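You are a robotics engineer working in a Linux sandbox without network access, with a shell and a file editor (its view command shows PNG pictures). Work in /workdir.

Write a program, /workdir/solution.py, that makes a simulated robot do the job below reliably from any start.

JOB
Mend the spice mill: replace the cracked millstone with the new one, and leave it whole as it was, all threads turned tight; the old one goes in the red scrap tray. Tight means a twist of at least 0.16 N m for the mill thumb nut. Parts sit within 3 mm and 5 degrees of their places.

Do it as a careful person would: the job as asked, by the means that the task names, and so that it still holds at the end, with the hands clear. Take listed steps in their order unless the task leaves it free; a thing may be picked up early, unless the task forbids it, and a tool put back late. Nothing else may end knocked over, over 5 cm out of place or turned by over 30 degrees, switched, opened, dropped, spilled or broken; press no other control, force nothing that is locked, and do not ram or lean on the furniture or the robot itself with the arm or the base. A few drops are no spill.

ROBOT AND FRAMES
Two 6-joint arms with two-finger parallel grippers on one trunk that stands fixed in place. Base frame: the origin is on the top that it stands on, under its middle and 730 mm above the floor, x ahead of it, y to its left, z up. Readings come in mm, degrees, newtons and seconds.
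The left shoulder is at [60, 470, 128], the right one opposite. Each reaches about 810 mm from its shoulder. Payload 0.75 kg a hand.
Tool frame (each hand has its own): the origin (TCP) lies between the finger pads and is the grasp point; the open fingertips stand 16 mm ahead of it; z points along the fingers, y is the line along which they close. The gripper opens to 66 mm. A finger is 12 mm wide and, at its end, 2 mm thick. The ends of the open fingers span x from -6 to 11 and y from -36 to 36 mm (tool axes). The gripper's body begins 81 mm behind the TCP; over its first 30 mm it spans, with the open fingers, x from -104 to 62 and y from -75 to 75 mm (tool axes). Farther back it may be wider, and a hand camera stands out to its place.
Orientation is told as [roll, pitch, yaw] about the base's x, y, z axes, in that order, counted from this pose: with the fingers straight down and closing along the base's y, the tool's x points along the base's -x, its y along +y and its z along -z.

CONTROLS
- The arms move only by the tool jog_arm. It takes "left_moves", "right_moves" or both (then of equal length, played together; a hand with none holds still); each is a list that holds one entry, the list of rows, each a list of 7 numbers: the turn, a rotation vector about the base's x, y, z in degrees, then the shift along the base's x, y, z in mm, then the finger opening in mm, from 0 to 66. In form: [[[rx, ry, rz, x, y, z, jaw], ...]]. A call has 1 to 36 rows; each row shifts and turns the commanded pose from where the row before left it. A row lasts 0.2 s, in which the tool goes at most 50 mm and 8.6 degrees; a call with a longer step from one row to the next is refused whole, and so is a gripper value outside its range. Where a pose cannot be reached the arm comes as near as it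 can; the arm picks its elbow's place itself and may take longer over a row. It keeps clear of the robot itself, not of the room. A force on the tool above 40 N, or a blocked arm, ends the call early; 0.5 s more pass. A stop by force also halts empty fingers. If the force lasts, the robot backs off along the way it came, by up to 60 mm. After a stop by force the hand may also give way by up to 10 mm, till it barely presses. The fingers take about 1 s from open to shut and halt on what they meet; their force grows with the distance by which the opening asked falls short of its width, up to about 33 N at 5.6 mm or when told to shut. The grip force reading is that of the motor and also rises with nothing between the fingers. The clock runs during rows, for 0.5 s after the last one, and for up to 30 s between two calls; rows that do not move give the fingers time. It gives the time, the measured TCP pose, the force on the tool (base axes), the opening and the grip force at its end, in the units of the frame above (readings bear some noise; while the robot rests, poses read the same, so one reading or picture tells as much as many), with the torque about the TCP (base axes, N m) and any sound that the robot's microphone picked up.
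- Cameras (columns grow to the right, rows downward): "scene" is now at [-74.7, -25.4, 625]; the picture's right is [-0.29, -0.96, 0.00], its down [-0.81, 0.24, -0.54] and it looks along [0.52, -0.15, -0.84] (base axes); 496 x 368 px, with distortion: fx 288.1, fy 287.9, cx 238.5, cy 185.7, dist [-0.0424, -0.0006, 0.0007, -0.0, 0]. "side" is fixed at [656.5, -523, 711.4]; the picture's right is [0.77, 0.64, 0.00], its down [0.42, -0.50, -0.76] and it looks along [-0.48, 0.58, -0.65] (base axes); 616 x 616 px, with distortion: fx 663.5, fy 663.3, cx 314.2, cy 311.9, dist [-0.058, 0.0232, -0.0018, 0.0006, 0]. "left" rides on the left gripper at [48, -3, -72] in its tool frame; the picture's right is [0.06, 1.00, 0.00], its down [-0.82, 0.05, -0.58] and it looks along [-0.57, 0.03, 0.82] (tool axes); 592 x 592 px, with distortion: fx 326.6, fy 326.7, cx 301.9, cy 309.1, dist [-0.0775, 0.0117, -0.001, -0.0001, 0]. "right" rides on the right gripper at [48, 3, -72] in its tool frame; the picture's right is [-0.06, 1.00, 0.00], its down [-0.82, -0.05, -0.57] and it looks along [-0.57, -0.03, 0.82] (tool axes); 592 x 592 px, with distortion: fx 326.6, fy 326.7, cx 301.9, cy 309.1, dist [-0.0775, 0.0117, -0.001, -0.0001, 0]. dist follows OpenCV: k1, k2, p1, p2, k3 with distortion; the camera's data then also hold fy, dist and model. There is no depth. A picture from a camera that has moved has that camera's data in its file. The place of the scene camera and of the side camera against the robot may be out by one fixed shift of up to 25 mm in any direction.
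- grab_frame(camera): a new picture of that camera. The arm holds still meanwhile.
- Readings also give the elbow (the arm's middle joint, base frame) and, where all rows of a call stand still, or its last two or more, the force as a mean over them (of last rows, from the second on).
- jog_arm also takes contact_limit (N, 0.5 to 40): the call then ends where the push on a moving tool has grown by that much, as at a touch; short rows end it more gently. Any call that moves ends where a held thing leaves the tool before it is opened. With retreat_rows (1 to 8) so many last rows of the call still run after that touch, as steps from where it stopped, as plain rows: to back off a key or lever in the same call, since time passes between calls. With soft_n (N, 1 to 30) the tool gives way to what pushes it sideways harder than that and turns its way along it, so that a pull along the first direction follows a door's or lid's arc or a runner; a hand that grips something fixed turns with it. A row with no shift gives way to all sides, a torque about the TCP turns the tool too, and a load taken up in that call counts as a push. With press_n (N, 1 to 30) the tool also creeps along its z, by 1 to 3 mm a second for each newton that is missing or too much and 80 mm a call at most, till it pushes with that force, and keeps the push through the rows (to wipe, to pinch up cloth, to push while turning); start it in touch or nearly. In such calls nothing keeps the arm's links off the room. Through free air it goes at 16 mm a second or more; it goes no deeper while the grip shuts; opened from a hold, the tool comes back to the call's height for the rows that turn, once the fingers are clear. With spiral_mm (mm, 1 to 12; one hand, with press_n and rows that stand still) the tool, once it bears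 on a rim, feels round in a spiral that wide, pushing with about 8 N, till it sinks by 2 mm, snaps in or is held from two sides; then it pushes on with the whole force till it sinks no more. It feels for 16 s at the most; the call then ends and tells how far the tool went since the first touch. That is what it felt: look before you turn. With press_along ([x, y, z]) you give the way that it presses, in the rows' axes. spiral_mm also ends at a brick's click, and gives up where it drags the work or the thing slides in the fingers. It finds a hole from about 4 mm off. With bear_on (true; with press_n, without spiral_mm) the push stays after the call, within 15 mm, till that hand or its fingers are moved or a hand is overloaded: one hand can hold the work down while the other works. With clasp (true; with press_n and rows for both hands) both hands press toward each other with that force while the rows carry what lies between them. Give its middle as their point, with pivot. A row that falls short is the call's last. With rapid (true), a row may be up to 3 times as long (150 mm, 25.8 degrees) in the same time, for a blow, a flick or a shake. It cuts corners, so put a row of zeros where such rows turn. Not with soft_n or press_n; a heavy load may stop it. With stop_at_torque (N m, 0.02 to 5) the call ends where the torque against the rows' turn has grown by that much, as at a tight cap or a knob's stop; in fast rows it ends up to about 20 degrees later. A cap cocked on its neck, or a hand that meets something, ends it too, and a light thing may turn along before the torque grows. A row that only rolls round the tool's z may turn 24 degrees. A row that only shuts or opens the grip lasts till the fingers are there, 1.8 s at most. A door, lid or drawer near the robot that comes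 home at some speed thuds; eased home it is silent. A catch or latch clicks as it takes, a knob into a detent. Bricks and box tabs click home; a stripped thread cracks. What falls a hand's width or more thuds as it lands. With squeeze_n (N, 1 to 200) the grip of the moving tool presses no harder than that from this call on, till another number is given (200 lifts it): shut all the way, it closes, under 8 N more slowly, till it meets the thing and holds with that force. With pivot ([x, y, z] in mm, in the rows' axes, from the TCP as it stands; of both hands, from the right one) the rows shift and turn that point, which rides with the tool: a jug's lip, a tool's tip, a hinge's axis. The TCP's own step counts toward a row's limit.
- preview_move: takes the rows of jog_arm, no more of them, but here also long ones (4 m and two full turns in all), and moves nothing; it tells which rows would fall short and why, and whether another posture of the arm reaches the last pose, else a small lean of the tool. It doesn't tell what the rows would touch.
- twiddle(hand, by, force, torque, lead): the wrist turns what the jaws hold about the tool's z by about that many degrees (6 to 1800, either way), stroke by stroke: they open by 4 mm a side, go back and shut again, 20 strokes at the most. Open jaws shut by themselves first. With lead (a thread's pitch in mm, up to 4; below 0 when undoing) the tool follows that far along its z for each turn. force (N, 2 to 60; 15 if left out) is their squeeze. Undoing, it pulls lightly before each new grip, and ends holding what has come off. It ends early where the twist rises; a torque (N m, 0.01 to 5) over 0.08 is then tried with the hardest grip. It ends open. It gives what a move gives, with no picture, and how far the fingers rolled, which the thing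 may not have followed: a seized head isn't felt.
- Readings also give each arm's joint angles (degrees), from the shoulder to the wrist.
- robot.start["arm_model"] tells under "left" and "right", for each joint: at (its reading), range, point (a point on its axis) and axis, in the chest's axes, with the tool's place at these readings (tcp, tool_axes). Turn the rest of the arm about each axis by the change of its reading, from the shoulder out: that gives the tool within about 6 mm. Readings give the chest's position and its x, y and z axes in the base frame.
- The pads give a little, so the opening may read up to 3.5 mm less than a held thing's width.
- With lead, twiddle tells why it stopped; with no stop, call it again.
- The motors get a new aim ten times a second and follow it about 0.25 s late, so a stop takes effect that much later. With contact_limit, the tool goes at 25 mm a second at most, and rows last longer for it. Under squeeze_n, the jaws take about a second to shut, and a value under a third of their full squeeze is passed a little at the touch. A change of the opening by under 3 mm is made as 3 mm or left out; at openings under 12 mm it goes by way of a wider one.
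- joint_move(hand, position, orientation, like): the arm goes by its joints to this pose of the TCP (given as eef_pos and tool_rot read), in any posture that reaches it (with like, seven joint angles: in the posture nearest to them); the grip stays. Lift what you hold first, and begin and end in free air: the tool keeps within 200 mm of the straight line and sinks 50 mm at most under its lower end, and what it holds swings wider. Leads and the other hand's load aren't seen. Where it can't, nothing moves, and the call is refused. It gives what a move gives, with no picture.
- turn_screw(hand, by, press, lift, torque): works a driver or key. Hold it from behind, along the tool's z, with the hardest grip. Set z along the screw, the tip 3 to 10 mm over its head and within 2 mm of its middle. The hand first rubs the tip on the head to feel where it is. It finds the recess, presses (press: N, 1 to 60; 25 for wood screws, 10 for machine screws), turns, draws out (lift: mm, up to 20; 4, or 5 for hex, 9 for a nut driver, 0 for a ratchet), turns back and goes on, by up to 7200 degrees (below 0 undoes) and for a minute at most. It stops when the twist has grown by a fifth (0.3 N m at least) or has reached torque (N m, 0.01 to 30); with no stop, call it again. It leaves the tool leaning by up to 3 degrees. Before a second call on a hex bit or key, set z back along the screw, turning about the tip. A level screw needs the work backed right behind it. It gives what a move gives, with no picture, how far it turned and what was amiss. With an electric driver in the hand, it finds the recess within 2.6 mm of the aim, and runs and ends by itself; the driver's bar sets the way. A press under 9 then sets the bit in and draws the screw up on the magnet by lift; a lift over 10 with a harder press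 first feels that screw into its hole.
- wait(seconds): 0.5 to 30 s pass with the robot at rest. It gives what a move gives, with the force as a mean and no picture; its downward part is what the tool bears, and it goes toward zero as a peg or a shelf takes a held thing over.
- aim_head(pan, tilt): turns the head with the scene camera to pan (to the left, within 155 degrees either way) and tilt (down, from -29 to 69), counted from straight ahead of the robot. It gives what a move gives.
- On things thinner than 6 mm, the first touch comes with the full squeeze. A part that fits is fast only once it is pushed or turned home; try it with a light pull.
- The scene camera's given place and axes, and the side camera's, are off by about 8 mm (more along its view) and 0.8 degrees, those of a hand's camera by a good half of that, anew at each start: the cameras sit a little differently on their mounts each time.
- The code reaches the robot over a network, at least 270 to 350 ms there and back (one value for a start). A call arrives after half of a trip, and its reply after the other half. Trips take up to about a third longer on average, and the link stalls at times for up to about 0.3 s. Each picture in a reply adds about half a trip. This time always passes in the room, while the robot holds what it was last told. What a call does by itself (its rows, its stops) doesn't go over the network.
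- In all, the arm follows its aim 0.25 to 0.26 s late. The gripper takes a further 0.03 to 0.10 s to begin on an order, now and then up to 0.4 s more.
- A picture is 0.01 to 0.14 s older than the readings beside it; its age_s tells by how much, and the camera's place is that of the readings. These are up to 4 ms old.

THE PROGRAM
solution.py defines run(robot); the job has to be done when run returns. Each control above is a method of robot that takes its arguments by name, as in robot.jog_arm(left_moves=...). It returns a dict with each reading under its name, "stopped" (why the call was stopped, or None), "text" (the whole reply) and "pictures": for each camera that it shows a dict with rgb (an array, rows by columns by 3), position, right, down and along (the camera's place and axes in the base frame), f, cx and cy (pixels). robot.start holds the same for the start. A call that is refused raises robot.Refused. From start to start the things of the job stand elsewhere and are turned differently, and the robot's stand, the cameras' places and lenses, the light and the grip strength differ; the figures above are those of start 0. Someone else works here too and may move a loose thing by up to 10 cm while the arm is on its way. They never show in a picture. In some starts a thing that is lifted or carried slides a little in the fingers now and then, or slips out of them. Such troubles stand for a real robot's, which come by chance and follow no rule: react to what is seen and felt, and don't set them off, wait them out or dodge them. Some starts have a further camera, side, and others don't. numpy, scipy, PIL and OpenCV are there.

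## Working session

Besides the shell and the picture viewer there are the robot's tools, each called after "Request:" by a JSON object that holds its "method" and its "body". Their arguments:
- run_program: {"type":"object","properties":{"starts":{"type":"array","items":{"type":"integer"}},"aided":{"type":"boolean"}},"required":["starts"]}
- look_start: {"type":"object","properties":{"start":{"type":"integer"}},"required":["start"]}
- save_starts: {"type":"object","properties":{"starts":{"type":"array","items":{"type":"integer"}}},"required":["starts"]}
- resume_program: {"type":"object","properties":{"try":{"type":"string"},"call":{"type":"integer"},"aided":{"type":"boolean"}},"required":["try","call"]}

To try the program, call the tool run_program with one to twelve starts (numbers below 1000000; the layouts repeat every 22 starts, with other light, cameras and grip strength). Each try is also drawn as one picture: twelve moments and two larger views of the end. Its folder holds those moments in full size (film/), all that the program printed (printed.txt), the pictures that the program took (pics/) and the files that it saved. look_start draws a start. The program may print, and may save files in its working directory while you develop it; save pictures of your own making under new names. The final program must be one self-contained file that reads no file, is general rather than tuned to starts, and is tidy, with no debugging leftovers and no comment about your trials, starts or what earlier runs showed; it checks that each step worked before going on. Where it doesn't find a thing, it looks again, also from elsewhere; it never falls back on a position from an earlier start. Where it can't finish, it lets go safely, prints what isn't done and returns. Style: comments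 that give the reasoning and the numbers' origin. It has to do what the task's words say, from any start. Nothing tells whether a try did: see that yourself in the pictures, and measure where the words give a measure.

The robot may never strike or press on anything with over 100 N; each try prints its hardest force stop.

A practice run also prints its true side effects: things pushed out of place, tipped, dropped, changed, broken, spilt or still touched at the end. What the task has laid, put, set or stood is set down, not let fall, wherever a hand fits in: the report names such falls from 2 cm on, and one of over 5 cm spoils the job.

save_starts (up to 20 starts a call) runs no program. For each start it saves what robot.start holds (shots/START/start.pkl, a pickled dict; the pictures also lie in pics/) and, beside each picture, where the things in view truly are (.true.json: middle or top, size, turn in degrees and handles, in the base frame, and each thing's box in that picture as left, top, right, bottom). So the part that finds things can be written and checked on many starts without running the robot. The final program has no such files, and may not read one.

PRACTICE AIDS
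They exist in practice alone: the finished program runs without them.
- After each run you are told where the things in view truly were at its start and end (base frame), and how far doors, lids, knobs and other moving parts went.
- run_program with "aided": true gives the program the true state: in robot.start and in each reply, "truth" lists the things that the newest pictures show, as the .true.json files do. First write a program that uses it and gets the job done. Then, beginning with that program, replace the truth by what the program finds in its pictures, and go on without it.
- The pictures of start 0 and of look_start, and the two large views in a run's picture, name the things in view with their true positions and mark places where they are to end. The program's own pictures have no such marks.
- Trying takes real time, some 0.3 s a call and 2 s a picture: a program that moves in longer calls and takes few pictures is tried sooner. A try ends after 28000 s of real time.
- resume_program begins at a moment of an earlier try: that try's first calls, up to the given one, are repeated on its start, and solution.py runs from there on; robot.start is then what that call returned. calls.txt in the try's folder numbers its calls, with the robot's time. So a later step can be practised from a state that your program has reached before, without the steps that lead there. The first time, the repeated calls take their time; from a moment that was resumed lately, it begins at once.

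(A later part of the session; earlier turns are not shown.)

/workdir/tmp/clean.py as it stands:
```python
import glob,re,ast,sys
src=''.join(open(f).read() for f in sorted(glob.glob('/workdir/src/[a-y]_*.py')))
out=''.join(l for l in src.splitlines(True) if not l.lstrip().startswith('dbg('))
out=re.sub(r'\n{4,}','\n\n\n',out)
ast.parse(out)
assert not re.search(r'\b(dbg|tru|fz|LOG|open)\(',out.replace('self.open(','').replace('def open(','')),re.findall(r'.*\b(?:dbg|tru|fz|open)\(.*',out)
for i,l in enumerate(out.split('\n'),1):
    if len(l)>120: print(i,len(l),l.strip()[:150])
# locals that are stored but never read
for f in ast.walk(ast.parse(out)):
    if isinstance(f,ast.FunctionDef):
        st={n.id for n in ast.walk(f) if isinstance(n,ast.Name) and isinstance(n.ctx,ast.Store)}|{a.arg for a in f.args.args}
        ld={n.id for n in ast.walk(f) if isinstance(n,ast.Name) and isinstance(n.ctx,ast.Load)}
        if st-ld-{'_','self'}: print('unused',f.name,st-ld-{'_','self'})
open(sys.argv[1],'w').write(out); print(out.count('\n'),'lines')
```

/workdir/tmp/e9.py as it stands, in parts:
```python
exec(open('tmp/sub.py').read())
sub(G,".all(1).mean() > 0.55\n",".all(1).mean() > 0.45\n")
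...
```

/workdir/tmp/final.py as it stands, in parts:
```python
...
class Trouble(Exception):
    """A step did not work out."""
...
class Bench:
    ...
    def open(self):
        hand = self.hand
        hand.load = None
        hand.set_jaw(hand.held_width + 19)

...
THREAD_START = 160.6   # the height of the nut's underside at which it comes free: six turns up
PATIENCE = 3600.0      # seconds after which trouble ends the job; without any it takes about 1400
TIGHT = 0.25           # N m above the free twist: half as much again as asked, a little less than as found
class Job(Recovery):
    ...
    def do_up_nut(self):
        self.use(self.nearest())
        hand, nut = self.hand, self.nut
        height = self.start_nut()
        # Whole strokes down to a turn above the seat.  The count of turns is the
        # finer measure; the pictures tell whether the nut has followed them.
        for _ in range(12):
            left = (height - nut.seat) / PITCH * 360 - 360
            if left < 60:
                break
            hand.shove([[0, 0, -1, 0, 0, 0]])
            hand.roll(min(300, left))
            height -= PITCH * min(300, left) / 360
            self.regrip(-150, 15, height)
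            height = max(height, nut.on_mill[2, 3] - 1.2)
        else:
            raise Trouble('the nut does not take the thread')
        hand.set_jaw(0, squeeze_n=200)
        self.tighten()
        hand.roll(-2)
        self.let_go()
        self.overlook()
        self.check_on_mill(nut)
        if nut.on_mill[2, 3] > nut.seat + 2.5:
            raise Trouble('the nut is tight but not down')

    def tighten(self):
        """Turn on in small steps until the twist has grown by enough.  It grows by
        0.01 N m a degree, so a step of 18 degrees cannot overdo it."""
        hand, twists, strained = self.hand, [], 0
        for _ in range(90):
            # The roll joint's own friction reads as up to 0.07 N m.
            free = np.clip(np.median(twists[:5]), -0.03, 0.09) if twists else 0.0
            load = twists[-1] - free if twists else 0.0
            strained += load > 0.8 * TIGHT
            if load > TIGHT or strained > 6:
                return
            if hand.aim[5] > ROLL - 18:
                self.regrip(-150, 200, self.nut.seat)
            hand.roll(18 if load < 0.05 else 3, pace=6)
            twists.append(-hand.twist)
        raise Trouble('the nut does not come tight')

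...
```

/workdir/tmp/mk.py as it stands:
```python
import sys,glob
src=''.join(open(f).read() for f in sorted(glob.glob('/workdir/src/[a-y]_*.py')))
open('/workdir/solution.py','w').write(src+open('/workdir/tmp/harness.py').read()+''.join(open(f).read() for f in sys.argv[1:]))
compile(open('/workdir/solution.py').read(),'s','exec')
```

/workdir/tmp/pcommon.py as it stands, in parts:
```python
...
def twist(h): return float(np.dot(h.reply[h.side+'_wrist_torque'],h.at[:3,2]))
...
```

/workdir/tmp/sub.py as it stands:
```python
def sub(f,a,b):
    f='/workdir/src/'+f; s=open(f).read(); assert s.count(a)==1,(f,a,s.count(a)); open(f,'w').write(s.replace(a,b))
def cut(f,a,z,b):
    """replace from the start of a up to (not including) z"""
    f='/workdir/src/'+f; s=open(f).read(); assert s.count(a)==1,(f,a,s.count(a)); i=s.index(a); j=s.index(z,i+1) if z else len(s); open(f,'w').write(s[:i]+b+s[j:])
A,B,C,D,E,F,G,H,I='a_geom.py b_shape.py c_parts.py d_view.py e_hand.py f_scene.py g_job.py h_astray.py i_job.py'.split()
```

```bash
cd /workdir; head -c 600 runs/028_start46/calls.txt; echo; python3 - <<'EOF'
exec(open('tmp/sub.py').read())
sub(I,"# seconds after which trouble ends the job; without any it takes about 1400","# seconds after which trouble ends the job: two and a half times what its moves need")
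sub(I,'''        """Turn on in small steps until the twist has grown by enough.  It grows by
        0.01 N m a degree, so a step of 18 degrees cannot overdo it."""''','''        """Turn on in small steps until the twist has grown by enough, and give that twist.
        It grows by 0.01 N m a degree, so a step of 18 degrees cannot overdo it."""''')
sub(I,"""            if load > TIGHT or strained > 6:
                return
""","""            if load > TIGHT or strained > 6:
                return load
""")
sub(I,"        self.tighten()\n","        twist = self.tighten()\n")
sub(I,"""            raise Trouble('the nut is tight but not down')
""","""            raise Trouble('the nut is tight but not down')
        print(f'The thumb nut is tightened to {twist:.2f} N m.')
""")
EOF
python3 tmp/mk.py; python3 tmp/names.py; python3 tmp/clean.py tmp/final.py; grep -n -i -E "trial|\bruns?\b|earlier|debug|truth|layout|practice|\btr(y|ies)\b.*#|#.*\btr(y|ies)\b|pickle|\bopen\(" tmp/final.py | cut -c1-160; sed -n '/^class Job/,$p' tmp/final.py
```

```text
1 1.3 s aim_head
2 2.4 s joint_move
3 3.5 s jog_arm
4 6.1 s jog_arm
5 7.3 s joint_move
6 8.3 s jog_arm
7 10.3 s jog_arm
8 10.6 s grab_frame
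9 20.1 s jog_arm
10 20.4 s grab_frame
11 27.5 s jog_arm
12 27.8 s grab_frame
13 36.0 s jog_arm
14 36.4 s grab_frame
15 41.7 s jog_arm
16 42.0 s grab_frame
17 44.5 s jog_arm
18 44.9 s grab_frame
19 49.2 s jog_arm
20 54.7 s jog_arm
21 55.1 s grab_frame
22 63.6 s jog_arm
23 67.2 s jog_arm
24 69.1 s jog_arm
25 71.0 s jog_arm
26 72.3 s jog_arm
27 73.4 s jog_arm
28 73.7 s grab_frame
29 76.8 s jog_arm
30 78.0 s jog_arm
31 79.3 s jog_arm
32 80.4 s jog_arm
33 81.5 
undefined set()
attrs set()
unused set()
unused edges {'eye'}
unused edges {'eye'}
unused edges {'eye'}
2147 lines
325:# The crank's arm runs along its x, from the hub with the six-sided hole to the knob.
1366:    def open(self):
1507:        self.open()
1588:        shape, blinds, trials = part.shape, [(self.mill_shape(), self.hand.mill)], []
1598:                    trials.append((fit.score - bias, fit, start, doubt, bias))
1600:        for _, fit, start, doubt, bias in sorted(trials, key=lambda trial: -trial[0])[:4]:
1901:            # From the third try on, the aim goes round the measured place.
1950:        self.open()
2133:def run(robot):
class Job(Recovery):

    def __init__(self, robot):
        super().__init__(robot)
        self.left = []   # the steps that are still to do
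        # A picture that shows nothing of use can also upset the sums.
        self.mishaps = Trouble, robot.Refused, ValueError, IndexError, cv2.error

    # ---- Taking the mill apart ----

    def note_crank(self):
        """The way the crank points tells that of the six-sided keys under it as well."""
        self.use(self.nearest())
        for roll in (0, 65, -65):
            view = self.overlook(roll, 160)
            if self.see_mill(view, 3, [self.crank]) and self.see_on_mill(view, self.crank, range(0, 360, 10)):
                self.crank_yaw = yaw_of(self.crank.on_mill)
                for part in (self.old_stone, self.sleeve):
                    part.on_mill = upright(part.seat * UP, self.crank_yaw)
                return
        raise Trouble('the crank is not in view')

    def take(self, part, *places):
        """Get a part into the hand from wherever it is, in a way that suits these places."""
        hand = self.hand
        if hand.load is part:
            return
        if part not in self.fitted:
            self.find_on_table(part)
            lean = self.lean(part, part.at[:3, 3], *places)
            side = self.handy(part, lean, 20)
            if side is None:
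                part.lost = part.awkward = True
                raise Trouble(f'the {part.name} lies awkwardly')
            self.pick_up(part, lambda at: self.grasp(part, at, lean, side), self.hover(part))
            return
        if part is self.nut:
            self.undo_nut()
        else:
            self.grasp_on_mill(part, self.lean(part, *places), self.sides(part)[0])
        self.fitted.remove(part)
        hand.loosen(1.5)
        hand.rise(SPINDLE_TOP + 8 - (hand.at @ hand.grip)[2, 3], hand.grip[:3, 3])
        self.see_load()

    def set_aside(self, part):
        if part.hand:
            return
        # The nut and the crank need fingers that point straight down, which only the nearer arm can do.
        free = part in self.fitted and part not in (self.nut, self.crank) and not self.hand.load
        hand, place = self.free_spot(part, self.hands if free else [self.hand])
        self.use(hand)
        place = part.shape.laid(place + self.shift, 0, bearing(place - hand.arm.shoulder))[:3, 3]
        self.take(part, place)
        self.bring(raised(self.held_as(place), 16))
        self.set_down(place)

    def see_tray(self, view, within):
        fit = view.find(TRAY, self.tray, (within, within, 5, 2, 2, 10), within, (0, -15, 15, -30, 30), tries=5)
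        # A held stone leaves some 30 of the tray's 200 edge points in sight.
        if fit.support > 0.7 and fit.count > 15:
            self.tray = flat(fit.at)
        return fit.support > 0.7 or fit.count <= 15

    def find_tray(self):
        """Look at the tray from above; if it has been moved, search wider and from other sides."""
        if not self.hand.load:
            self.hand.jaw = OPEN
        for within, roll in ((30, 0), (120, 0), (120, 70), (120, -70)):
            view, before = self.look_at(self.tray[:3, 3] + 15 * UP, 160, roll), self.tray
            if self.see_tray(self.see_load() if self.hand.load else view, within) and self.tray is not before:
                return
        raise Trouble('the tray is not in view')

    def place_in_tray(self):
        """The tray's middle, or at the end of the arm's reach its near end.
        The stone has 34 mm to spare each way along the tray and 24 mm across."""
        back = carry(inverse(self.tray), self.hand.arm.shoulder * [1, 1, 0])
        return carry(self.tray, np.clip(back * max(0, 1 - 680 / length(back)), (-22, -12, 0), (22, 12, 0)))

    def scrap(self, part):
        self.use(self.nearest(self.tray[:3, 3]))
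        self.find_tray()
        aim = self.place_in_tray()
        self.take(part, aim)
        self.bring(raised(self.held_as(aim), 50))
        if not self.see_tray(self.see_load(), 10) or length(self.place_in_tray() - aim) > 12:
            raise Trouble('the tray has moved')
        self.see_tray(self.set_down(aim, TRAY_FLOOR), 20)
        if (abs((inverse(self.tray) @ part.at)[:2, 3]) > (40, 30)).any() or tilt_of(part.at) > 8:
            raise Trouble(f'the {part.name} does not lie flat in the tray')

    # ---- Putting it together ----

    def carrier(self, part):
        """The loose part into or onto which this one has to fit."""
        return {self.sleeve: self.new_stone, self.hopper: self.hood, self.crank: self.sleeve}.get(part)

    def seat_for(self, part):
        """The held part's pose over its seat, at the height zero."""
        mill, yaw, place, carrier = self.hand.mill, self.crank_yaw, np.zeros(3), self.carrier(part)
        if carrier and part.period:
            yaw += wrap(yaw_of(carrier.on_mill) - yaw, 60)
        if part in (self.hopper, self.crank):
            # The carrier's top cannot be farther from the spindle's axis than its play allows.
            place = carry(carrier.on_mill, carrier.shape.height * UP) * [1, 1, 0]
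            place /= max(1, length(place) / (1.5 if part is self.crank else 3))
        return self.held_as(carry(mill, place), yaw + yaw_of(mill), part.period, -ROLL * (part is self.nut))

    def wiggle(self, part, sizes):
        """Pressing lightly, feel about for the way in; True once the part sinks.  The arm
        is so soft that the part starts to slide only once the circle is some mm wide."""
        hand = self.hand
        mouth, start = hand.grip[:3, 3], (hand.at @ hand.grip)[2, 3]
        angles = np.arange(1, 17) * np.pi / 4
        self.press()
        for size in sizes:
            sway = np.sin(angles / 2) * (min(2 * size, 8) if part.period else 0)
            radius = np.r_[0.5, np.ones(13), 0.5, 0] * size
            circle = np.column_stack([radius * np.cos(angles), radius * np.sin(angles), np.zeros((16, 3)), sway])
            hand.shove(circle, mouth)
            if (hand.at @ hand.grip)[2, 3] < start - 0.9:
                return True
        return False

    def insert(self, part, at):
        """Lower the held part onto the mill; True if it has reached its seat.  The brittle
        hopper sits loosely, so it is only brought level with its seat and not pressed onto it."""
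        hand, brittle = self.hand, part is self.hopper
        seat, guided = THREAD_START if part is self.nut else part.seat, part.tight[0] - 5
        for _ in range(8):
            if not self.lower(at, (*part.tight, seat), seat + (1 if brittle else -7), guided) and not brittle:
                raise Trouble(f'the {part.name} did not touch down')
            self.see_mill(self.see_load(), 2)
            now = inverse(hand.mill) @ hand.at @ hand.grip
            if now[2, 3] < seat + (1.3 if part is self.nut else 5.5 if brittle else 3):
                part.on_mill = now
                return True
            if not self.wiggle(part, (1.5, 3) if now[2, 3] < guided or brittle else (1.5, 3, 4.5, 6)):
                return False
            hand.goal, at = hand.at, flat(hand.at @ hand.grip)
        return False

    def put_on(self, part):
        hand = self.hand
        hover = max(SPINDLE_TOP + 5, part.tight[0] + 13)
        if part.shape in (STONE, HOOD):
            # These hide most of the mill, so it is first looked at from 85 mm round the waist.
            at = raised(self.seat_for(part), CLEAR + 8)
            swing = np.degrees(85 / length((at[:3, 3] - hand.arm.shoulder)[:2]))
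            self.travel(nudged(at, np.r_[0, 0, 0, swing * UP], hand.arm.shoulder) @ inverse(hand.grip))
            self.seek_mill(self.see_load(), 3)
        for attempt in range(8):
            self.bring(raised(self.seat_for(part), hover))
            view = self.see_load()
            self.seek_mill(view, 2)
            if part in (self.hopper, self.crank):
                self.see_on_mill(view, self.carrier(part))
            # A large correction turns joints back, which upsets the hand; then it comes in anew.
            at = self.seat_for(part)
            change = gap_between(hand.goal, raised(at, hover) @ inverse(hand.grip), WRIST)
            if length(change[:2]) > 5 + 2 * attempt:
                continue
            # From the third try on, the aim goes round the measured place.
            if self.insert(part, pose(0.22 * (attempt > 1) * attempt * heading(137 * attempt)) @ at):
                return
            hand.rise(hover + 3 - (hand.at @ hand.grip)[2, 3], hand.grip[:3, 3])
        raise Trouble(f'the {part.name} does not go on')

    def seated(self, part):
        """Whether the part was last seen in its place.  The loose crank droops by 6 degrees."""
        off, tilt = part.on_mill[:3, 3] - part.seat * UP, tilt_of(part.on_mill)
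        swing = wrap(yaw_of(part.on_mill) - self.crank_yaw)
        return (part in self.fitted and abs(off[2]) < 2.5 and length(off[:2]) < 3.5
                and (tilt < 9 and abs(swing) < 5 if part is self.crank else tilt < 4))

    def seen_seated(self, part):
        """Look afresh whether a part sits in its place; looks from the sides settle a doubt."""
        for roll in (0, 65, -65):
            view = self.overlook(roll, 160)
            if self.see_mill(view) and self.see_on_mill(view, part) and self.seated(part):
                return True
        return False

    def refit(self, part):
        self.use(self.nearest() if part is self.crank else part.hand or self.nearest(part.at[:3, 3]))
        hand = self.hand
        if self.seated(part):
            return
        self.take(part)
        self.put_on(part)
        if part is not self.hopper:
            self.ease_off()
        for _ in range(2 if part.period else 0):
            # Back to the way it pointed at first; the nut will drag it 2 degrees clockwise.
            lacking = wrap(self.crank_yaw + 1.5 - yaw_of(inverse(hand.mill) @ hand.at @ hand.grip), part.period)
            if abs(lacking) > 1.2:
                hand.shove([[0, 0, 0, 0, 0, lacking]], hand.grip[:3, 3])
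        part.on_mill = upright(part.seat * UP, yaw_of(inverse(hand.mill) @ hand.at @ hand.grip))
        self.fitted.append(part)
        self.let_go()
        hand.loosen(1.5)
        self.overlook()
        self.check_on_mill(part)
        if not (self.seated(part) or self.seen_seated(part)):
            raise Trouble(f'the {part.name} does not sit in its place')

    # ---- The nut ----

    def regrip(self, roll, squeeze, height):
        """Open, wind the last joint to 'roll', come back onto the axis, and close again."""
        hand, nut = self.hand, self.nut
        self.open()
        hand.roll(roll - hand.aim[5])
        nut.on_mill = pose(height * UP)
        self.check_on_mill(nut)
        goal = hand.goal = hand.arm.stance(carry(hand.mill, (height + nut.hold) * UP), self.pad(nut), 0, roll)
        for tolerance in (1.1, 1.1, 1.3, 1.8, 2.2, 2.6):
            if length(gap_between(hand.at, goal, PAD)[:3] * [1, 1, 0.5]) > tolerance:
                hand.step(goal, PAD, reverse=True)
        self.close(nut, hand.mill @ nut.on_mill, squeeze)

    def undo_nut(self):
        """Ends with the nut free in the hand.  The last stroke spans the thread's end,
        so that the fingers never open round a nut that merely lies on the spindle."""
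        hand, nut = self.hand, self.nut
        self.grasp_on_mill(nut, 0, -150)
        height = nut.on_mill[2, 3] if nut.on_mill[2, 3] > nut.seat + 1.5 else nut.seat
        hand.roll(-40, pace=4)   # it is tight over the first 30 degrees
        hand.roll(-250)
        height += PITCH * 290 / 360
        for _ in range(14):
            if height > THREAD_START + 0.2:
                hand.rise(6, PAD)
                if hand.force[2] > -9:   # a nut that is still on its thread pulls at the whole mill
                    return
                hand.shove([[0, 0, -6, 0, 0, 0]])
            sweep = ROLL if height > THREAD_START - 1 else 145
            # A light grip lets the nut climb, and does not drag the mill about.
            self.regrip(sweep, 15, min(height, THREAD_START))
            if nut.on_mill[2, 3] < height - 2:
                height = nut.on_mill[2, 3]
            hand.roll(-2 * sweep)
            height += PITCH * 2 * sweep / 360
        raise Trouble('the nut does not come off')

    def start_nut(self):
        """Ends with the nut in the hand and on the thread; gives its height."""
        hand, nut = self.hand, self.nut
        if nut in self.fitted and nut.on_mill[2, 3] < THREAD_START - 1:
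            self.grasp_on_mill(nut, 0, 150)
            return nut.on_mill[2, 3] - 0.7
        self.take(nut)
        self.put_on(nut)
        self.press()   # without a push it rides up off the thread's start
        hand.roll(ROLL - hand.aim[5], pace=12)
        self.see_mill(self.see_load(), 2)
        now = inverse(hand.mill) @ hand.at @ hand.grip
        if now[2, 3] > THREAD_START + 0.4 or tilt_of(now) > 5:
            # A cocked nut would fall when let go.  It is turned back, set down and taken squarely anew.
            hand.roll(-2 * ROLL)
            nut.lost = nut.awkward = True
            raise Trouble('the nut has not taken the thread')
        self.fitted.append(nut)
        height = THREAD_START - PITCH * 2 * ROLL / 360
        self.regrip(-150, 15, height)
        return height

    def do_up_nut(self):
        self.use(self.nearest())
        hand, nut = self.hand, self.nut
        height = self.start_nut()
        # Whole strokes down to a turn above the seat.  The count of turns is the
        # finer measure; the pictures tell whether the nut has followed them.
        for _ in range(12):
            left = (height - nut.seat) / PITCH * 360 - 360
            if left < 60:
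                break
            hand.shove([[0, 0, -1, 0, 0, 0]])
            hand.roll(min(300, left))
            height -= PITCH * min(300, left) / 360
            self.regrip(-150, 15, height)
            height = max(height, nut.on_mill[2, 3] - 1.2)
        else:
            raise Trouble('the nut does not take the thread')
        hand.set_jaw(0, squeeze_n=200)
        twist = self.tighten()
        hand.roll(-2)
        self.let_go()
        self.overlook()
        self.check_on_mill(nut)
        if nut.on_mill[2, 3] > nut.seat + 2.5:
            raise Trouble('the nut is tight but not down')
        print(f'The thumb nut is tightened to {twist:.2f} N m.')

    def tighten(self):
        """Turn on in small steps until the twist has grown by enough, and give that twist.
        It grows by 0.01 N m a degree, so a step of 18 degrees cannot overdo it."""
        hand, twists, strained = self.hand, [], 0
        for _ in range(90):
            # The roll joint's own friction reads as up to 0.07 N m.
            free = np.clip(np.median(twists[:5]), -0.03, 0.09) if twists else 0.0
            load = twists[-1] - free if twists else 0.0
            strained += load > 0.8 * TIGHT
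            if load > TIGHT or strained > 6:
                return load
            if hand.aim[5] > ROLL - 18:
                self.regrip(-150, 200, self.nut.seat)
            hand.roll(18 if load < 0.05 else 3, pace=6)
            twists.append(-hand.twist)
        raise Trouble('the nut does not come tight')

    # ---- From start to end ----

    def still_holds(self):
        """Whether the part is still in the fingers; the spindle between them reads under 11 mm."""
        try:
            return self.hand.width > 11 and bool(self.see_load())
        except Trouble:
            return False

    def get_clear(self):
        """After trouble: note a part that has slipped out, and bring the hand into free air."""
        hand = self.hand
        part = hand.load
        if part and part not in self.fitted and not self.still_holds():
            self.lose(part, hand.at @ hand.grip)
            hand.load = None
        if part in self.fitted:
            hand.load = None
        if hand.hang < hand.sag(hand.at) - 5:
            hand.shove([[0, 0, hand.sag(hand.at) - hand.hang - 2, 0, 0, 0]])
        try:
            if hand.load:
                at = hand.at @ hand.grip
                on_spindle = length((at - hand.mill)[:2, 3]) < 20
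                hand.rise(max(15, (SPINDLE_TOP + 8 - at[2, 3]) * on_spindle), hand.grip[:3, 3])
            else:
                hand.set_jaw(OPEN)
                hand.rise(20, PAD)
        except OutOfReach:
            hand.go(hand.haven, pace=15)

    def persist(self, step, *arguments):
        """Do a step; after trouble get clear, and try again from how things then stand."""
        for attempt in range(8):
            try:
                if attempt and self.hand:
                    self.get_clear()
                for part in self.parts:
                    if part.lost:
                        self.retrieve(part)
                return step(*arguments)
            except self.mishaps as trouble:
                print(f'Trouble: {trouble}')
                if attempt == 7 or max(hand.reply['clock'] for hand in self.hands) > PATIENCE:
                    raise

    def work(self, *steps):
        """Work off some steps: each a description, a method and what that takes."""
        self.left = list(steps)
        while self.left:
            result = self.persist(*self.left[0][1:])
            del self.left[0]
        return result

    def mend(self):
        def taking_off(*parts):
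            return [(f'take off the {part.name}', self.set_aside, part) for part in parts]

        def fitting(*parts):
            return [*((f'fit the {part.name}', self.refit, part) for part in parts),
                    ('turn the thumb nut tight', self.do_up_nut), ('check the crank', self.seen_seated, self.crank)]

        if self.work(('find the mill, the tray and the new millstone', self.find_things),
                     ('note the way the crank points', self.note_crank),
                     *taking_off(self.nut, self.crank, self.hopper, self.hood, self.sleeve),
                     ('put the cracked millstone in the scrap tray', self.scrap, self.old_stone),
                     *fitting(self.new_stone, self.sleeve, self.hood, self.hopper, self.crank)):
            return
        # The nut has dragged the crank too far round as it came tight, so both are fitted anew.
        self.nut.hand = None
        if not self.work(*taking_off(self.nut), *fitting(self.crank)):
            self.left = [('set the crank as it was',)]

    def withdraw(self, hastily):
        """Take the hands away.  A part that is still held is first stood on the table."""
        if hastily and self.hand:
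            self.get_clear()
        if self.hand and self.hand.load:
            self.set_down_anyhow(self.free_spot(self.hand.load, [self.hand])[1] + self.shift)
        for hand in self.hands:
            self.rest(hand)


def run(robot):
    job = Job(robot)
    try:
        job.mend()
    except job.mishaps:
        print('Giving up.')
    for attempt in range(3):
        try:
            job.withdraw(hastily=bool(job.left or attempt))
            break
        except job.mishaps as trouble:
            print(f'Trouble: {trouble}')
    else:
        job.left.append(('take the hands away',))
    print('Not done: ' + '; '.join(step[0] for step in job.left) if job.left else 'The mill is mended.')
```

```bash
cd /workdir; ls; ls tmp | head -80; grep -n "trials" src/*.py
```

```text
pics
runs
shots
solution.py
src
start0
tmp
a0.txt
a1.txt
any1.py
any2.py
any3.py
any4.py
any_024_start0.pkl
any_024_start1.pkl
any_024_start2.pkl
any_024_start4.pkl
anyd.py
anyp.py
ba.out
ba.py
ba2.py
ba3.py
base.py
cal1.pkl
cal1.py
cal2.py
clean.py
col.py
ctl0.py
dev.py
drops.pkl
drops.py
e1.py
e2.py
e3.py
e4.py
e5.py
e6.py
e7.py
e8.py
e9.py
final.py
fing.py
first.py
fr.py
g1.out
g2.out
geo1.py
grab.py
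harness.py
ident.py
ident2.py
ident3.py
j1.py
j2.py
j3.py
k1.py
k115.txt
k119.txt
k18.txt
k19.txt
k2.py
k2.txt
k3.txt
k4.txt
k5.txt
k50.txt
k6.txt
k73.txt
k_a.txt
k_all1.txt
k_b.txt
kin0.py
ksim.py
lay.pkl
lay.py
load_028_start54.pkl
m.png
m1.png
m2.png
map1.py
map2.py
map3.py
mk.py
mont.py
names.py
src/h_astray.py:59:        shape, blinds, trials = part.shape, [(self.mill_shape(), self.hand.mill)], []
src/h_astray.py:69:                    trials.append((fit.score - bias, fit, start, doubt, bias))
src/h_astray.py:71:        for _, fit, start, doubt, bias in sorted(trials, key=lambda trial: -trial[0])[:4]:
```

```bash
cd /workdir; sed -i 's/\btrials\b/candidates/g; s/lambda trial: -trial\[0\]/lambda entry: -entry[0]/' src/h_astray.py; sed -n 55,78p src/h_astray.py; cp -r src tmp/src_v8; python3 tmp/clean.py solution.py; python3 -c "import ast;ast.parse(open('solution.py').read())"; grep -c "" solution.py; grep -n -i "dbg\|harness\|truth\|trial\|open(" solution.py; python3 -c "import solution; print(solution.run)"; python3 -m pyflakes solution.py 2>&1 | head; awk 'length>125' solution.py | wc -l
```

```text
        yield from ((last + 170 * heading(angle), (2,)) for angle in range(0, 360, 60))

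    def see_anyhow(self, view, part, place, within, heights):
        """The best fit over all the ways in which the part may lie, flat or propped on something."""
        shape, blinds, candidates = part.shape, [(self.mill_shape(), self.hand.mill)], []
        for height, (tilt, spin) in itertools.product(heights, [(0, 0), *part.rests, (20, 0), (45, 0)]):
            bearings = range(0, 360 if 0 < tilt < 180 else part.period or 1, 15)
            guesses = [shape.laid(place + height * UP, tilt, towards, spin) for towards in bearings]
            # A propped part has more freedom to fit by chance, so it has to fit better.
            bias, slant = (0.05, 8) if tilt in (20, 45) else (0, 3)
            doubt = (10, 10, 6, slant, slant, 8)
            for start in view.starts(shape, guesses, within, blinds, 3):
                fit = view.refine(shape, start, start, doubt, blinds, (10, 5, 2.5))
                if fit.support > 0.35 and self.credible(view, part, fit):
                    candidates.append((fit.score - bias, fit, start, doubt, bias))
        best = (0.44, None)   # true fits score 0.47 to 0.87
        for _, fit, start, doubt, bias in sorted(candidates, key=lambda entry: -entry[0])[:4]:
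            fit = view.settle(shape, fit, start, doubt, part.hold * UP, blinds)
            dbg(' anyhow', part.name, shape.foot(fit.at), tilt_of(fit.at), fit.support, fit.score - bias, fit.count, tru(part.name))
            if fit.score - bias > best[0] and fit.support > 0.62 and self.credible(view, part, fit):
                best = fit.score - bias, fit
        return best[1]

    def search_round(self, part, place, heights):
unused edges {'eye'}
unused edges {'eye'}
unused edges {'eye'}
2147 lines
2147
1366:    def open(self):
1507:        self.open()
1950:        self.open()
<function run at 0x7f5e68335a80>
python3.13: No module named pyflakes
0
```

Request:
{"method": "run_program", "body": {"starts": [58,59,60,61,62,63,64,65,66,67,68,69], "aided": false}}

```text
start 58: the program ran to its end; ended at 1477 s after 847 calls; force stops 0; side effects: none; picture: runs/029_start58/film.png
truly, at the start (base frame, mm): spice mill base middle [133.0, 28.0, 82.0], turned -90.0 degrees; new millstone middle [226.0, 211.0, 31.0], turned 124.0 degrees; drive sleeve middle [133.0, 27.0, 118.0], turned -90.0 degrees; mill hood middle [133.0, 28.0, 68.0], turned -90.0 degrees; mill hopper middle [133.0, 28.0, 110.0], turned -90.0 degrees; mill crank middle [133.0, -6.0, 157.0], turned -89.0 degrees; mill thumb nut middle [133.0, 28.0, 161.0], turned -90.0 degrees; cracked millstone middle [133.0, 28.0, 73.0], turned -90.0 degrees; scrap top [106.0, -200.0, 4.0], turned -111.0 degrees; leaflet middle [459.0, 19.0, 133.0], turned -73.0 degrees; millstone board middle [163.0, 228.0, 5.0], turned -71.0 degrees; red scrap tray middle [106.0, -200.0, 15.0], turned -111.0 degrees
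truly, at the end (base frame, mm): spice mill base middle [133.0, 27.0, 82.0], turned -90.0 degrees; new millstone middle [132.0, 27.0, 73.0], turned 92.0 degrees; drive sleeve middle [132.0, 27.0, 118.0], turned -89.0 degrees; mill hood middle [132.0, 25.0, 68.0], turned -88.0 degrees; mill hopper middle [132.0, 25.0, 110.0], turned -87.0 degrees; mill crank middle [133.0, -6.0, 157.0], turned -90.0 degrees; mill thumb nut middle [133.0, 27.0, 161.0], turned 98.0 degrees; cracked millstone middle [105.0, -199.0, 25.0], turned -86.0 degrees; scrap top [106.0, -200.0, 4.0], turned -111.0 degrees
The thumb nut is tightened to 0.29 N m.
The mill is mended.

start 59: the program ran to its end; ended at 1441 s after 845 calls; force stops 0; side effects: none; picture: runs/029_start59/film.png
truly, at the start (base frame, mm): spice mill base middle [185.0, -27.0, 82.0], turned 64.0 degrees; new millstone middle [17.0, -136.0, 26.0], turned 8.0 degrees; drive sleeve middle [185.0, -27.0, 118.0], turned 64.0 degrees; mill hood middle [185.0, -27.0, 68.0], turned 64.0 degrees; mill hopper middle [185.0, -27.0, 110.0], turned 64.0 degrees; mill crank middle [199.0, 3.0, 157.0], turned 64.0 degrees; mill thumb nut middle [185.0, -27.0, 161.0], turned 64.0 degrees; cracked millstone middle [185.0, -27.0, 73.0], turned 64.0 degrees; scrap top [106.0, 187.0, 4.0], turned 107.0 degrees; millstone board middle [108.0, -218.0, 5.0], turned 94.0 degrees; red scrap tray middle [106.0, 187.0, 15.0], turned 107.0 degrees
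truly, at the end (base frame, mm): spice mill base middle [185.0, -26.0, 82.0], turned 64.0 degrees; new millstone middle [185.0, -26.0, 73.0], turned 5.0 degrees; drive sleeve middle [184.0, -26.0, 118.0], turned 66.0 degrees; mill hood middle [184.0, -25.0, 68.0], turned 64.0 degrees; mill hopper middle [185.0, -25.0, 110.0], turned 68.0 degrees; mill crank middle [198.0, 3.0, 157.0], turned 65.0 degrees; mill thumb nut middle [185.0, -26.0, 161.0], turned -106.0 degrees; cracked millstone middle [105.0, 187.0, 25.0], turned 55.0 degrees; scrap top [106.0, 187.0, 4.0], turned 107.0 degrees
The thumb nut is tightened to 0.31 N m.
The mill is mended.

start 60: the program ran to its end; ended at 2156 s after 1048 calls; force stops 0; side effects: none; picture: runs/029_start60/film.png
truly, at the start (base frame, mm): spice mill base middle [146.0, -33.0, 82.0], turned 85.0 degrees; new millstone middle [83.0, -185.0, 27.0], turned -83.0 degrees; drive sleeve middle [146.0, -33.0, 118.0], turned 85.0 degrees; mill hood middle [146.0, -33.0, 68.0], turned 85.0 degrees; mill hopper middle [146.0, -33.0, 110.0], turned 85.0 degrees; mill crank middle [149.0, 0.0, 157.0], turned 85.0 degrees; mill thumb nut middle [146.0, -33.0, 161.0], turned 85.0 degrees; cracked millstone middle [146.0, -33.0, 73.0], turned 85.0 degrees; scrap top [134.0, 161.0, 4.0], turned 102.0 degrees; red scrap tray middle [134.0, 161.0, 15.0], turned 102.0 degrees; millstone board middle [105.0, -270.0, 5.0], turned 90.0 degrees
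truly, at the end (base frame, mm): spice mill base middle [146.0, -34.0, 82.0], turned 85.0 degrees; new millstone middle [146.0, -34.0, 73.0], turned -93.0 degrees; drive sleeve middle [145.0, -34.0, 118.0], turned 146.0 degrees; mill hood middle [145.0, -33.0, 68.0], turned 90.0 degrees; mill hopper middle [145.0, -33.0, 110.0], turned 83.0 degrees; mill crank middle [148.0, -1.0, 157.0], turned 85.0 degrees; mill thumb nut middle [146.0, -34.0, 161.0], turned -84.0 degrees; cracked millstone middle [136.0, 161.0, 25.0], turned 87.0 degrees; scrap top [135.0, 160.0, 4.0], turned 101.0 degrees
Trouble: stopped in row 3 (left hand): the held thing left the tool; the commanded pose is now the measured one
Trouble: the mill hood is not in the hand
Trouble: the mill hood is not where it was left
Trouble: the drive sleeve is not in its place
The thumb nut is tightened to 0.27 N m.
The mill is mended.

start 61: the program ran to its end; ended at 1445 s after 845 calls; force stops 0; side effects: none; picture: runs/029_start61/film.png
truly, at the start (base frame, mm): spice mill base middle [165.0, -7.0, 82.0], turned -126.0 degrees; new millstone middle [211.0, 316.0, 27.0], turned 28.0 degrees; drive sleeve middle [165.0, -7.0, 118.0], turned -126.0 degrees; mill hood middle [165.0, -7.0, 68.0], turned -126.0 degrees; mill hopper middle [165.0, -7.0, 110.0], turned -126.0 degrees; mill crank middle [146.0, -34.0, 157.0], turned -126.0 degrees; mill thumb nut middle [165.0, -7.0, 161.0], turned -126.0 degrees; cracked millstone middle [165.0, -7.0, 73.0], turned -126.0 degrees; scrap top [86.0, -209.0, 4.0], turned -91.0 degrees; leaflet middle [472.0, -23.0, 133.0], turned -77.0 degrees; red scrap tray middle [86.0, -209.0, 15.0], turned -91.0 degrees; millstone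 board middle [144.0, 245.0, 5.0], turned -104.0 degrees
truly, at the end (base frame, mm): spice mill base middle [165.0, -7.0, 82.0], turned -126.0 degrees; new millstone middle [165.0, -7.0, 73.0], turned -4.0 degrees; drive sleeve middle [166.0, -7.0, 118.0], turned -124.0 degrees; mill hood middle [165.0, -6.0, 68.0], turned -127.0 degrees; mill hopper middle [165.0, -6.0, 110.0], turned -127.0 degrees; mill crank middle [147.0, -34.0, 157.0], turned -126.0 degrees; mill thumb nut middle [165.0, -7.0, 161.0], turned 64.0 degrees; cracked millstone middle [88.0, -210.0, 25.0], turned -118.0 degrees; scrap top [86.0, -209.0, 4.0], turned -91.0 degrees
The thumb nut is tightened to 0.28 N m.
The mill is mended.

start 62: the program ran to its end; ended at 1362 s after 823 calls; force stops 0; side effects: none; picture: runs/029_start62/film.png
truly, at the start (base frame, mm): spice mill base middle [170.0, -83.0, 82.0], turned 75.0 degrees; new millstone middle [154.0, -245.0, 31.0], turned 146.0 degrees; drive sleeve middle [170.0, -83.0, 118.0], turned 75.0 degrees; mill hood middle [170.0, -83.0, 68.0], turned 75.0 degrees; mill hopper middle [170.0, -83.0, 110.0], turned 75.0 degrees; mill crank middle [178.0, -51.0, 157.0], turned 76.0 degrees; mill thumb nut middle [170.0, -83.0, 161.0], turned 75.0 degrees; cracked millstone middle [170.0, -83.0, 73.0], turned 75.0 degrees; scrap top [173.0, 192.0, 4.0], turned 53.0 degrees; millstone board middle [108.0, -283.0, 5.0], turned 108.0 degrees
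truly, at the end (base frame, mm): spice mill base middle [170.0, -84.0, 82.0], turned 75.0 degrees; new millstone middle [169.0, -84.0, 73.0], turned 136.0 degrees; drive sleeve middle [169.0, -84.0, 118.0], turned 76.0 degrees; mill hood middle [169.0, -85.0, 68.0], turned 78.0 degrees; mill hopper middle [169.0, -84.0, 110.0], turned 79.0 degrees; mill crank middle [178.0, -53.0, 157.0], turned 75.0 degrees; mill thumb nut middle [170.0, -84.0, 161.0], turned -94.0 degrees; cracked millstone middle [173.0, 193.0, 25.0], turned 88.0 degrees; scrap top [173.0, 192.0, 4.0], turned 53.0 degrees
The thumb nut is tightened to 0.26 N m.
The mill is mended.

start 63: the program ran to its end; ended at 1503 s after 861 calls; force stops 0; side effects: none; picture: runs/029_start63/film.png
truly, at the start (base frame, mm): spice mill base middle [149.0, 67.0, 82.0], turned 116.0 degrees; new millstone middle [132.0, -238.0, 31.0], turned -154.0 degrees; drive sleeve middle [149.0, 67.0, 118.0], turned 116.0 degrees; mill hood middle [149.0, 67.0, 68.0], turned 116.0 degrees; mill hopper middle [149.0, 67.0, 110.0], turned 116.0 degrees; mill crank middle [134.0, 97.0, 157.0], turned 116.0 degrees; mill thumb nut middle [149.0, 67.0, 161.0], turned 116.0 degrees; cracked millstone middle [149.0, 67.0, 73.0], turned 116.0 degrees; scrap top [179.0, 277.0, 4.0], turned 75.0 degrees; red scrap tray middle [179.0, 277.0, 15.0], turned 75.0 degrees
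truly, at the end (base frame, mm): spice mill base middle [148.0, 68.0, 82.0], turned 116.0 degrees; new millstone middle [148.0, 67.0, 73.0], turned -123.0 degrees; drive sleeve middle [148.0, 67.0, 118.0], turned 116.0 degrees; mill hood middle [148.0, 67.0, 68.0], turned 123.0 degrees; mill hopper middle [148.0, 66.0, 110.0], turned 114.0 degrees; mill crank middle [134.0, 97.0, 157.0], turned 115.0 degrees; mill thumb nut middle [148.0, 68.0, 161.0], turned -44.0 degrees; cracked millstone middle [180.0, 277.0, 25.0], turned 138.0 degrees; scrap top [179.0, 277.0, 4.0], turned 75.0 degrees; red scrap tray middle [179.0, 277.0, 15.0], turned 75.0 degrees
Trouble: the mill hood has moved
The thumb nut is tightened to 0.30 N m.
The mill is mended.

start 64: the program ran to its end; ended at 1468 s after 839 calls; force stops 0; side effects: none; picture: runs/029_start64/film.png
truly, at the start (base frame, mm): spice mill base middle [177.0, 3.0, 82.0], turned 96.0 degrees; new millstone middle [53.0, -203.0, 31.0], turned -82.0 degrees; drive sleeve middle [177.0, 3.0, 118.0], turned 96.0 degrees; mill hood middle [177.0, 3.0, 68.0], turned 96.0 degrees; mill hopper middle [177.0, 3.0, 110.0], turned 96.0 degrees; mill crank middle [174.0, 36.0, 157.0], turned 96.0 degrees; mill thumb nut middle [177.0, 3.0, 161.0], turned 96.0 degrees; cracked millstone middle [177.0, 3.0, 73.0], turned 96.0 degrees; scrap top [81.0, 189.0, 4.0], turned 74.0 degrees; red scrap tray middle [81.0, 189.0, 15.0], turned 74.0 degrees; millstone board middle [70.0, -255.0, 5.0], turned 91.0 degrees
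truly, at the end (base frame, mm): spice mill base middle [177.0, 2.0, 82.0], turned 96.0 degrees; new millstone middle [177.0, 2.0, 73.0], turned -83.0 degrees; drive sleeve middle [177.0, 2.0, 118.0], turned 97.0 degrees; mill hood middle [176.0, 1.0, 68.0], turned 95.0 degrees; mill hopper middle [176.0, 1.0, 110.0], turned 97.0 degrees; mill crank middle [173.0, 34.0, 157.0], turned 96.0 degrees; mill thumb nut middle [177.0, 2.0, 161.0], turned -76.0 degrees; cracked millstone middle [82.0, 189.0, 25.0], turned 85.0 degrees; scrap top [81.0, 189.0, 4.0], turned 74.0 degrees
The thumb nut is tightened to 0.30 N m.
The mill is mended.

start 65: the program ran to its end; ended at 1788 s after 1049 calls; force stops 1, the hardest at 40 N; side effects: none; picture: runs/029_start65/film.png
truly, at the start (base frame, mm): spice mill base middle [221.0, 31.0, 82.0], turned 85.0 degrees; new millstone middle [49.0, -129.0, 27.0], turned 127.0 degrees; drive sleeve middle [221.0, 31.0, 118.0], turned 85.0 degrees; mill hood middle [221.0, 31.0, 68.0], turned 85.0 degrees; mill hopper middle [221.0, 31.0, 110.0], turned 85.0 degrees; mill crank middle [224.0, 64.0, 157.0], turned 85.0 degrees; mill thumb nut middle [221.0, 31.0, 161.0], turned 85.0 degrees; cracked millstone middle [221.0, 31.0, 73.0], turned 85.0 degrees; scrap top [125.0, 229.0, 4.0], turned 58.0 degrees; red scrap tray middle [125.0, 229.0, 15.0], turned 58.0 degrees
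truly, at the end (base frame, mm): spice mill base middle [220.0, 36.0, 82.0], turned 88.0 degrees; new millstone middle [220.0, 36.0, 73.0], turned -18.0 degrees; drive sleeve middle [220.0, 36.0, 118.0], turned -14.0 degrees; mill hood middle [220.0, 35.0, 68.0], turned 87.0 degrees; mill hopper middle [220.0, 35.0, 110.0], turned 87.0 degrees; mill crank middle [253.0, 27.0, 156.0], turned -14.0 degrees; mill thumb nut middle [220.0, 36.0, 168.0], turned -81.0 degrees; cracked millstone middle [125.0, 229.0, 25.0], turned 80.0 degrees; scrap top [125.0, 229.0, 4.0], turned 58.0 degrees
Trouble: the mill hopper is not in the hand
Trouble: the mill crank lies awkwardly
Trouble: the mill crank lies awkwardly
Trouble: the nut has not taken the thread
Trouble: the nut has not taken the thread
Trouble: the hand is held back
Trouble: stopped in row 5 (left hand): the arm was blocked (hand on something outside); the commanded pose is now the measured one
Trouble: the hand is held back
Trouble: the arm does not reach there
Trouble: the hand is held back
Trouble: stopped in row 1 (left hand): the force on the tool passed its limit at 40 N (the readings are from after the stop); the commanded pose is now the measured one
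Giving up.
Not done: turn the thumb nut tight; check the crank

start 66: the program ran to its end; ended at 2472 s after 1219 calls; force stops 0; side effects: none; picture: runs/029_start66/film.png
truly, at the start (base frame, mm): spice mill base middle [176.0, -84.0, 82.0], turned 109.0 degrees; new millstone middle [124.0, -318.0, 31.0], turned -166.0 degrees; drive sleeve middle [176.0, -83.0, 118.0], turned 109.0 degrees; mill hood middle [176.0, -84.0, 68.0], turned 109.0 degrees; mill hopper middle [176.0, -84.0, 110.0], turned 109.0 degrees; mill crank middle [165.0, -52.0, 157.0], turned 109.0 degrees; mill thumb nut middle [176.0, -84.0, 161.0], turned 109.0 degrees; cracked millstone middle [176.0, -84.0, 73.0], turned 109.0 degrees; scrap top [186.0, 186.0, 4.0], turned 89.0 degrees; millstone board middle [90.0, -279.0, 5.0], turned 76.0 degrees; red scrap tray middle [186.0, 186.0, 15.0], turned 89.0 degrees
truly, at the end (base frame, mm): spice mill base middle [186.0, -92.0, 82.0], turned 100.0 degrees; new millstone middle [187.0, -93.0, 73.0], turned -138.0 degrees; drive sleeve middle [186.0, -93.0, 118.0], turned 101.0 degrees; mill hood middle [186.0, -94.0, 68.0], turned 99.0 degrees; mill hopper middle [186.0, -94.0, 110.0], turned 106.0 degrees; mill crank middle [180.0, -61.0, 157.0], turned 100.0 degrees; mill thumb nut middle [186.0, -92.0, 161.0], turned -52.0 degrees; cracked millstone middle [187.0, 187.0, 25.0], turned 128.0 degrees; scrap top [186.0, 186.0, 4.0], turned 89.0 degrees
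Trouble: stopped in row 3 (left hand): the held thing left the tool; the commanded pose is now the measured one
Trouble: stopped in row 14 (right hand): the held thing left the tool; the commanded pose is now the measured one
Trouble: the drive sleeve is not to be found
Trouble: the mill has moved
The thumb nut is tightened to 0.25 N m.
The mill is mended.

start 67: the program ran to its end; ended at 1402 s after 838 calls; force stops 0; side effects: none; picture: runs/029_start67/film.png
truly, at the start (base frame, mm): spice mill base middle [148.0, 65.0, 82.0], turned -112.0 degrees; new millstone middle [178.0, 303.0, 31.0], turned -110.0 degrees; drive sleeve middle [148.0, 65.0, 118.0], turned -112.0 degrees; mill hood middle [148.0, 65.0, 68.0], turned -112.0 degrees; mill hopper middle [148.0, 65.0, 110.0], turned -112.0 degrees; mill crank middle [135.0, 34.0, 157.0], turned -112.0 degrees; mill thumb nut middle [148.0, 65.0, 161.0], turned -112.0 degrees; scrap top [40.0, -182.0, 4.0], turned -57.0 degrees; leaflet middle [435.0, 4.0, 133.0], turned -101.0 degrees; millstone board middle [109.0, 279.0, 5.0], turned -114.0 degrees
truly, at the end (base frame, mm): spice mill base middle [148.0, 66.0, 82.0], turned -112.0 degrees; new millstone middle [148.0, 67.0, 73.0], turned -111.0 degrees; drive sleeve middle [148.0, 66.0, 118.0], turned -111.0 degrees; mill hood middle [147.0, 68.0, 68.0], turned -112.0 degrees; mill hopper middle [147.0, 67.0, 110.0], turned -112.0 degrees; mill crank middle [136.0, 36.0, 157.0], turned -112.0 degrees; mill thumb nut middle [148.0, 66.0, 161.0], turned 93.0 degrees; cracked millstone middle [39.0, -181.0, 25.0], turned -101.0 degrees; scrap top [40.0, -182.0, 4.0], turned -57.0 degrees
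Trouble: the mill thumb nut has moved
The thumb nut is tightened to 0.25 N m.
The mill is mended.

start 68: the program ran to its end; ended at 1495 s after 845 calls; force stops 0; side effects: none; picture: runs/029_start68/film.png
truly, at the start (base frame, mm): spice mill base middle [151.0, 31.0, 82.0], turned 96.0 degrees; new millstone middle [29.0, -231.0, 27.0], turned 168.0 degrees; drive sleeve middle [151.0, 32.0, 118.0], turned 96.0 degrees; mill hood middle [151.0, 31.0, 68.0], turned 96.0 degrees; mill hopper middle [151.0, 31.0, 110.0], turned 96.0 degrees; mill crank middle [147.0, 65.0, 157.0], turned 97.0 degrees; mill thumb nut middle [151.0, 31.0, 161.0], turned 96.0 degrees; cracked millstone middle [151.0, 31.0, 73.0], turned 96.0 degrees; scrap top [176.0, 236.0, 4.0], turned 121.0 degrees; red scrap tray middle [176.0, 236.0, 15.0], turned 121.0 degrees; millstone board middle [129.0, -238.0, 5.0], turned 57.0 degrees
truly, at the end (base frame, mm): spice mill base middle [150.0, 32.0, 82.0], turned 96.0 degrees; new millstone middle [150.0, 32.0, 73.0], turned 158.0 degrees; drive sleeve middle [150.0, 31.0, 118.0], turned 97.0 degrees; mill hood middle [150.0, 32.0, 68.0], turned 96.0 degrees; mill hopper middle [150.0, 33.0, 110.0], turned 95.0 degrees; mill crank middle [146.0, 64.0, 157.0], turned 96.0 degrees; mill thumb nut middle [150.0, 32.0, 161.0], turned -77.0 degrees; cracked millstone middle [175.0, 236.0, 25.0], turned 111.0 degrees; scrap top [176.0, 236.0, 4.0], turned 121.0 degrees
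The thumb nut is tightened to 0.27 N m.
The mill is mended.

start 69: the program ran to its end; ended at 1504 s after 843 calls; force stops 0; side effects: none; picture: runs/029_start69/film.png
truly, at the start (base frame, mm): spice mill base middle [170.0, -5.0, 82.0], turned 70.0 degrees; new millstone middle [101.0, -271.0, 26.0], turned 33.0 degrees; drive sleeve middle [170.0, -5.0, 118.0], turned 70.0 degrees; mill hood middle [170.0, -5.0, 68.0], turned 70.0 degrees; mill hopper middle [170.0, -5.0, 110.0], turned 70.0 degrees; mill crank middle [181.0, 26.0, 157.0], turned 70.0 degrees; mill thumb nut middle [170.0, -5.0, 161.0], turned 70.0 degrees; cracked millstone middle [170.0, -5.0, 73.0], turned 70.0 degrees; scrap top [131.0, 218.0, 4.0], turned 119.0 degrees; red scrap tray middle [131.0, 218.0, 15.0], turned 119.0 degrees; millstone board middle [105.0, -170.0, 5.0], turned 90.0 degrees
truly, at the end (base frame, mm): spice mill base middle [169.0, -5.0, 82.0], turned 70.0 degrees; new millstone middle [169.0, -5.0, 73.0], turned 11.0 degrees; drive sleeve middle [169.0, -6.0, 118.0], turned 70.0 degrees; mill hood middle [170.0, -4.0, 68.0], turned 69.0 degrees; mill hopper middle [170.0, -3.0, 110.0], turned 73.0 degrees; mill crank middle [181.0, 25.0, 157.0], turned 69.0 degrees; mill thumb nut middle [169.0, -5.0, 161.0], turned -128.0 degrees; cracked millstone middle [132.0, 219.0, 25.0], turned 73.0 degrees; scrap top [131.0, 218.0, 4.0], turned 119.0 degrees
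The thumb nut is tightened to 0.31 N m.
The mill is mended.
```

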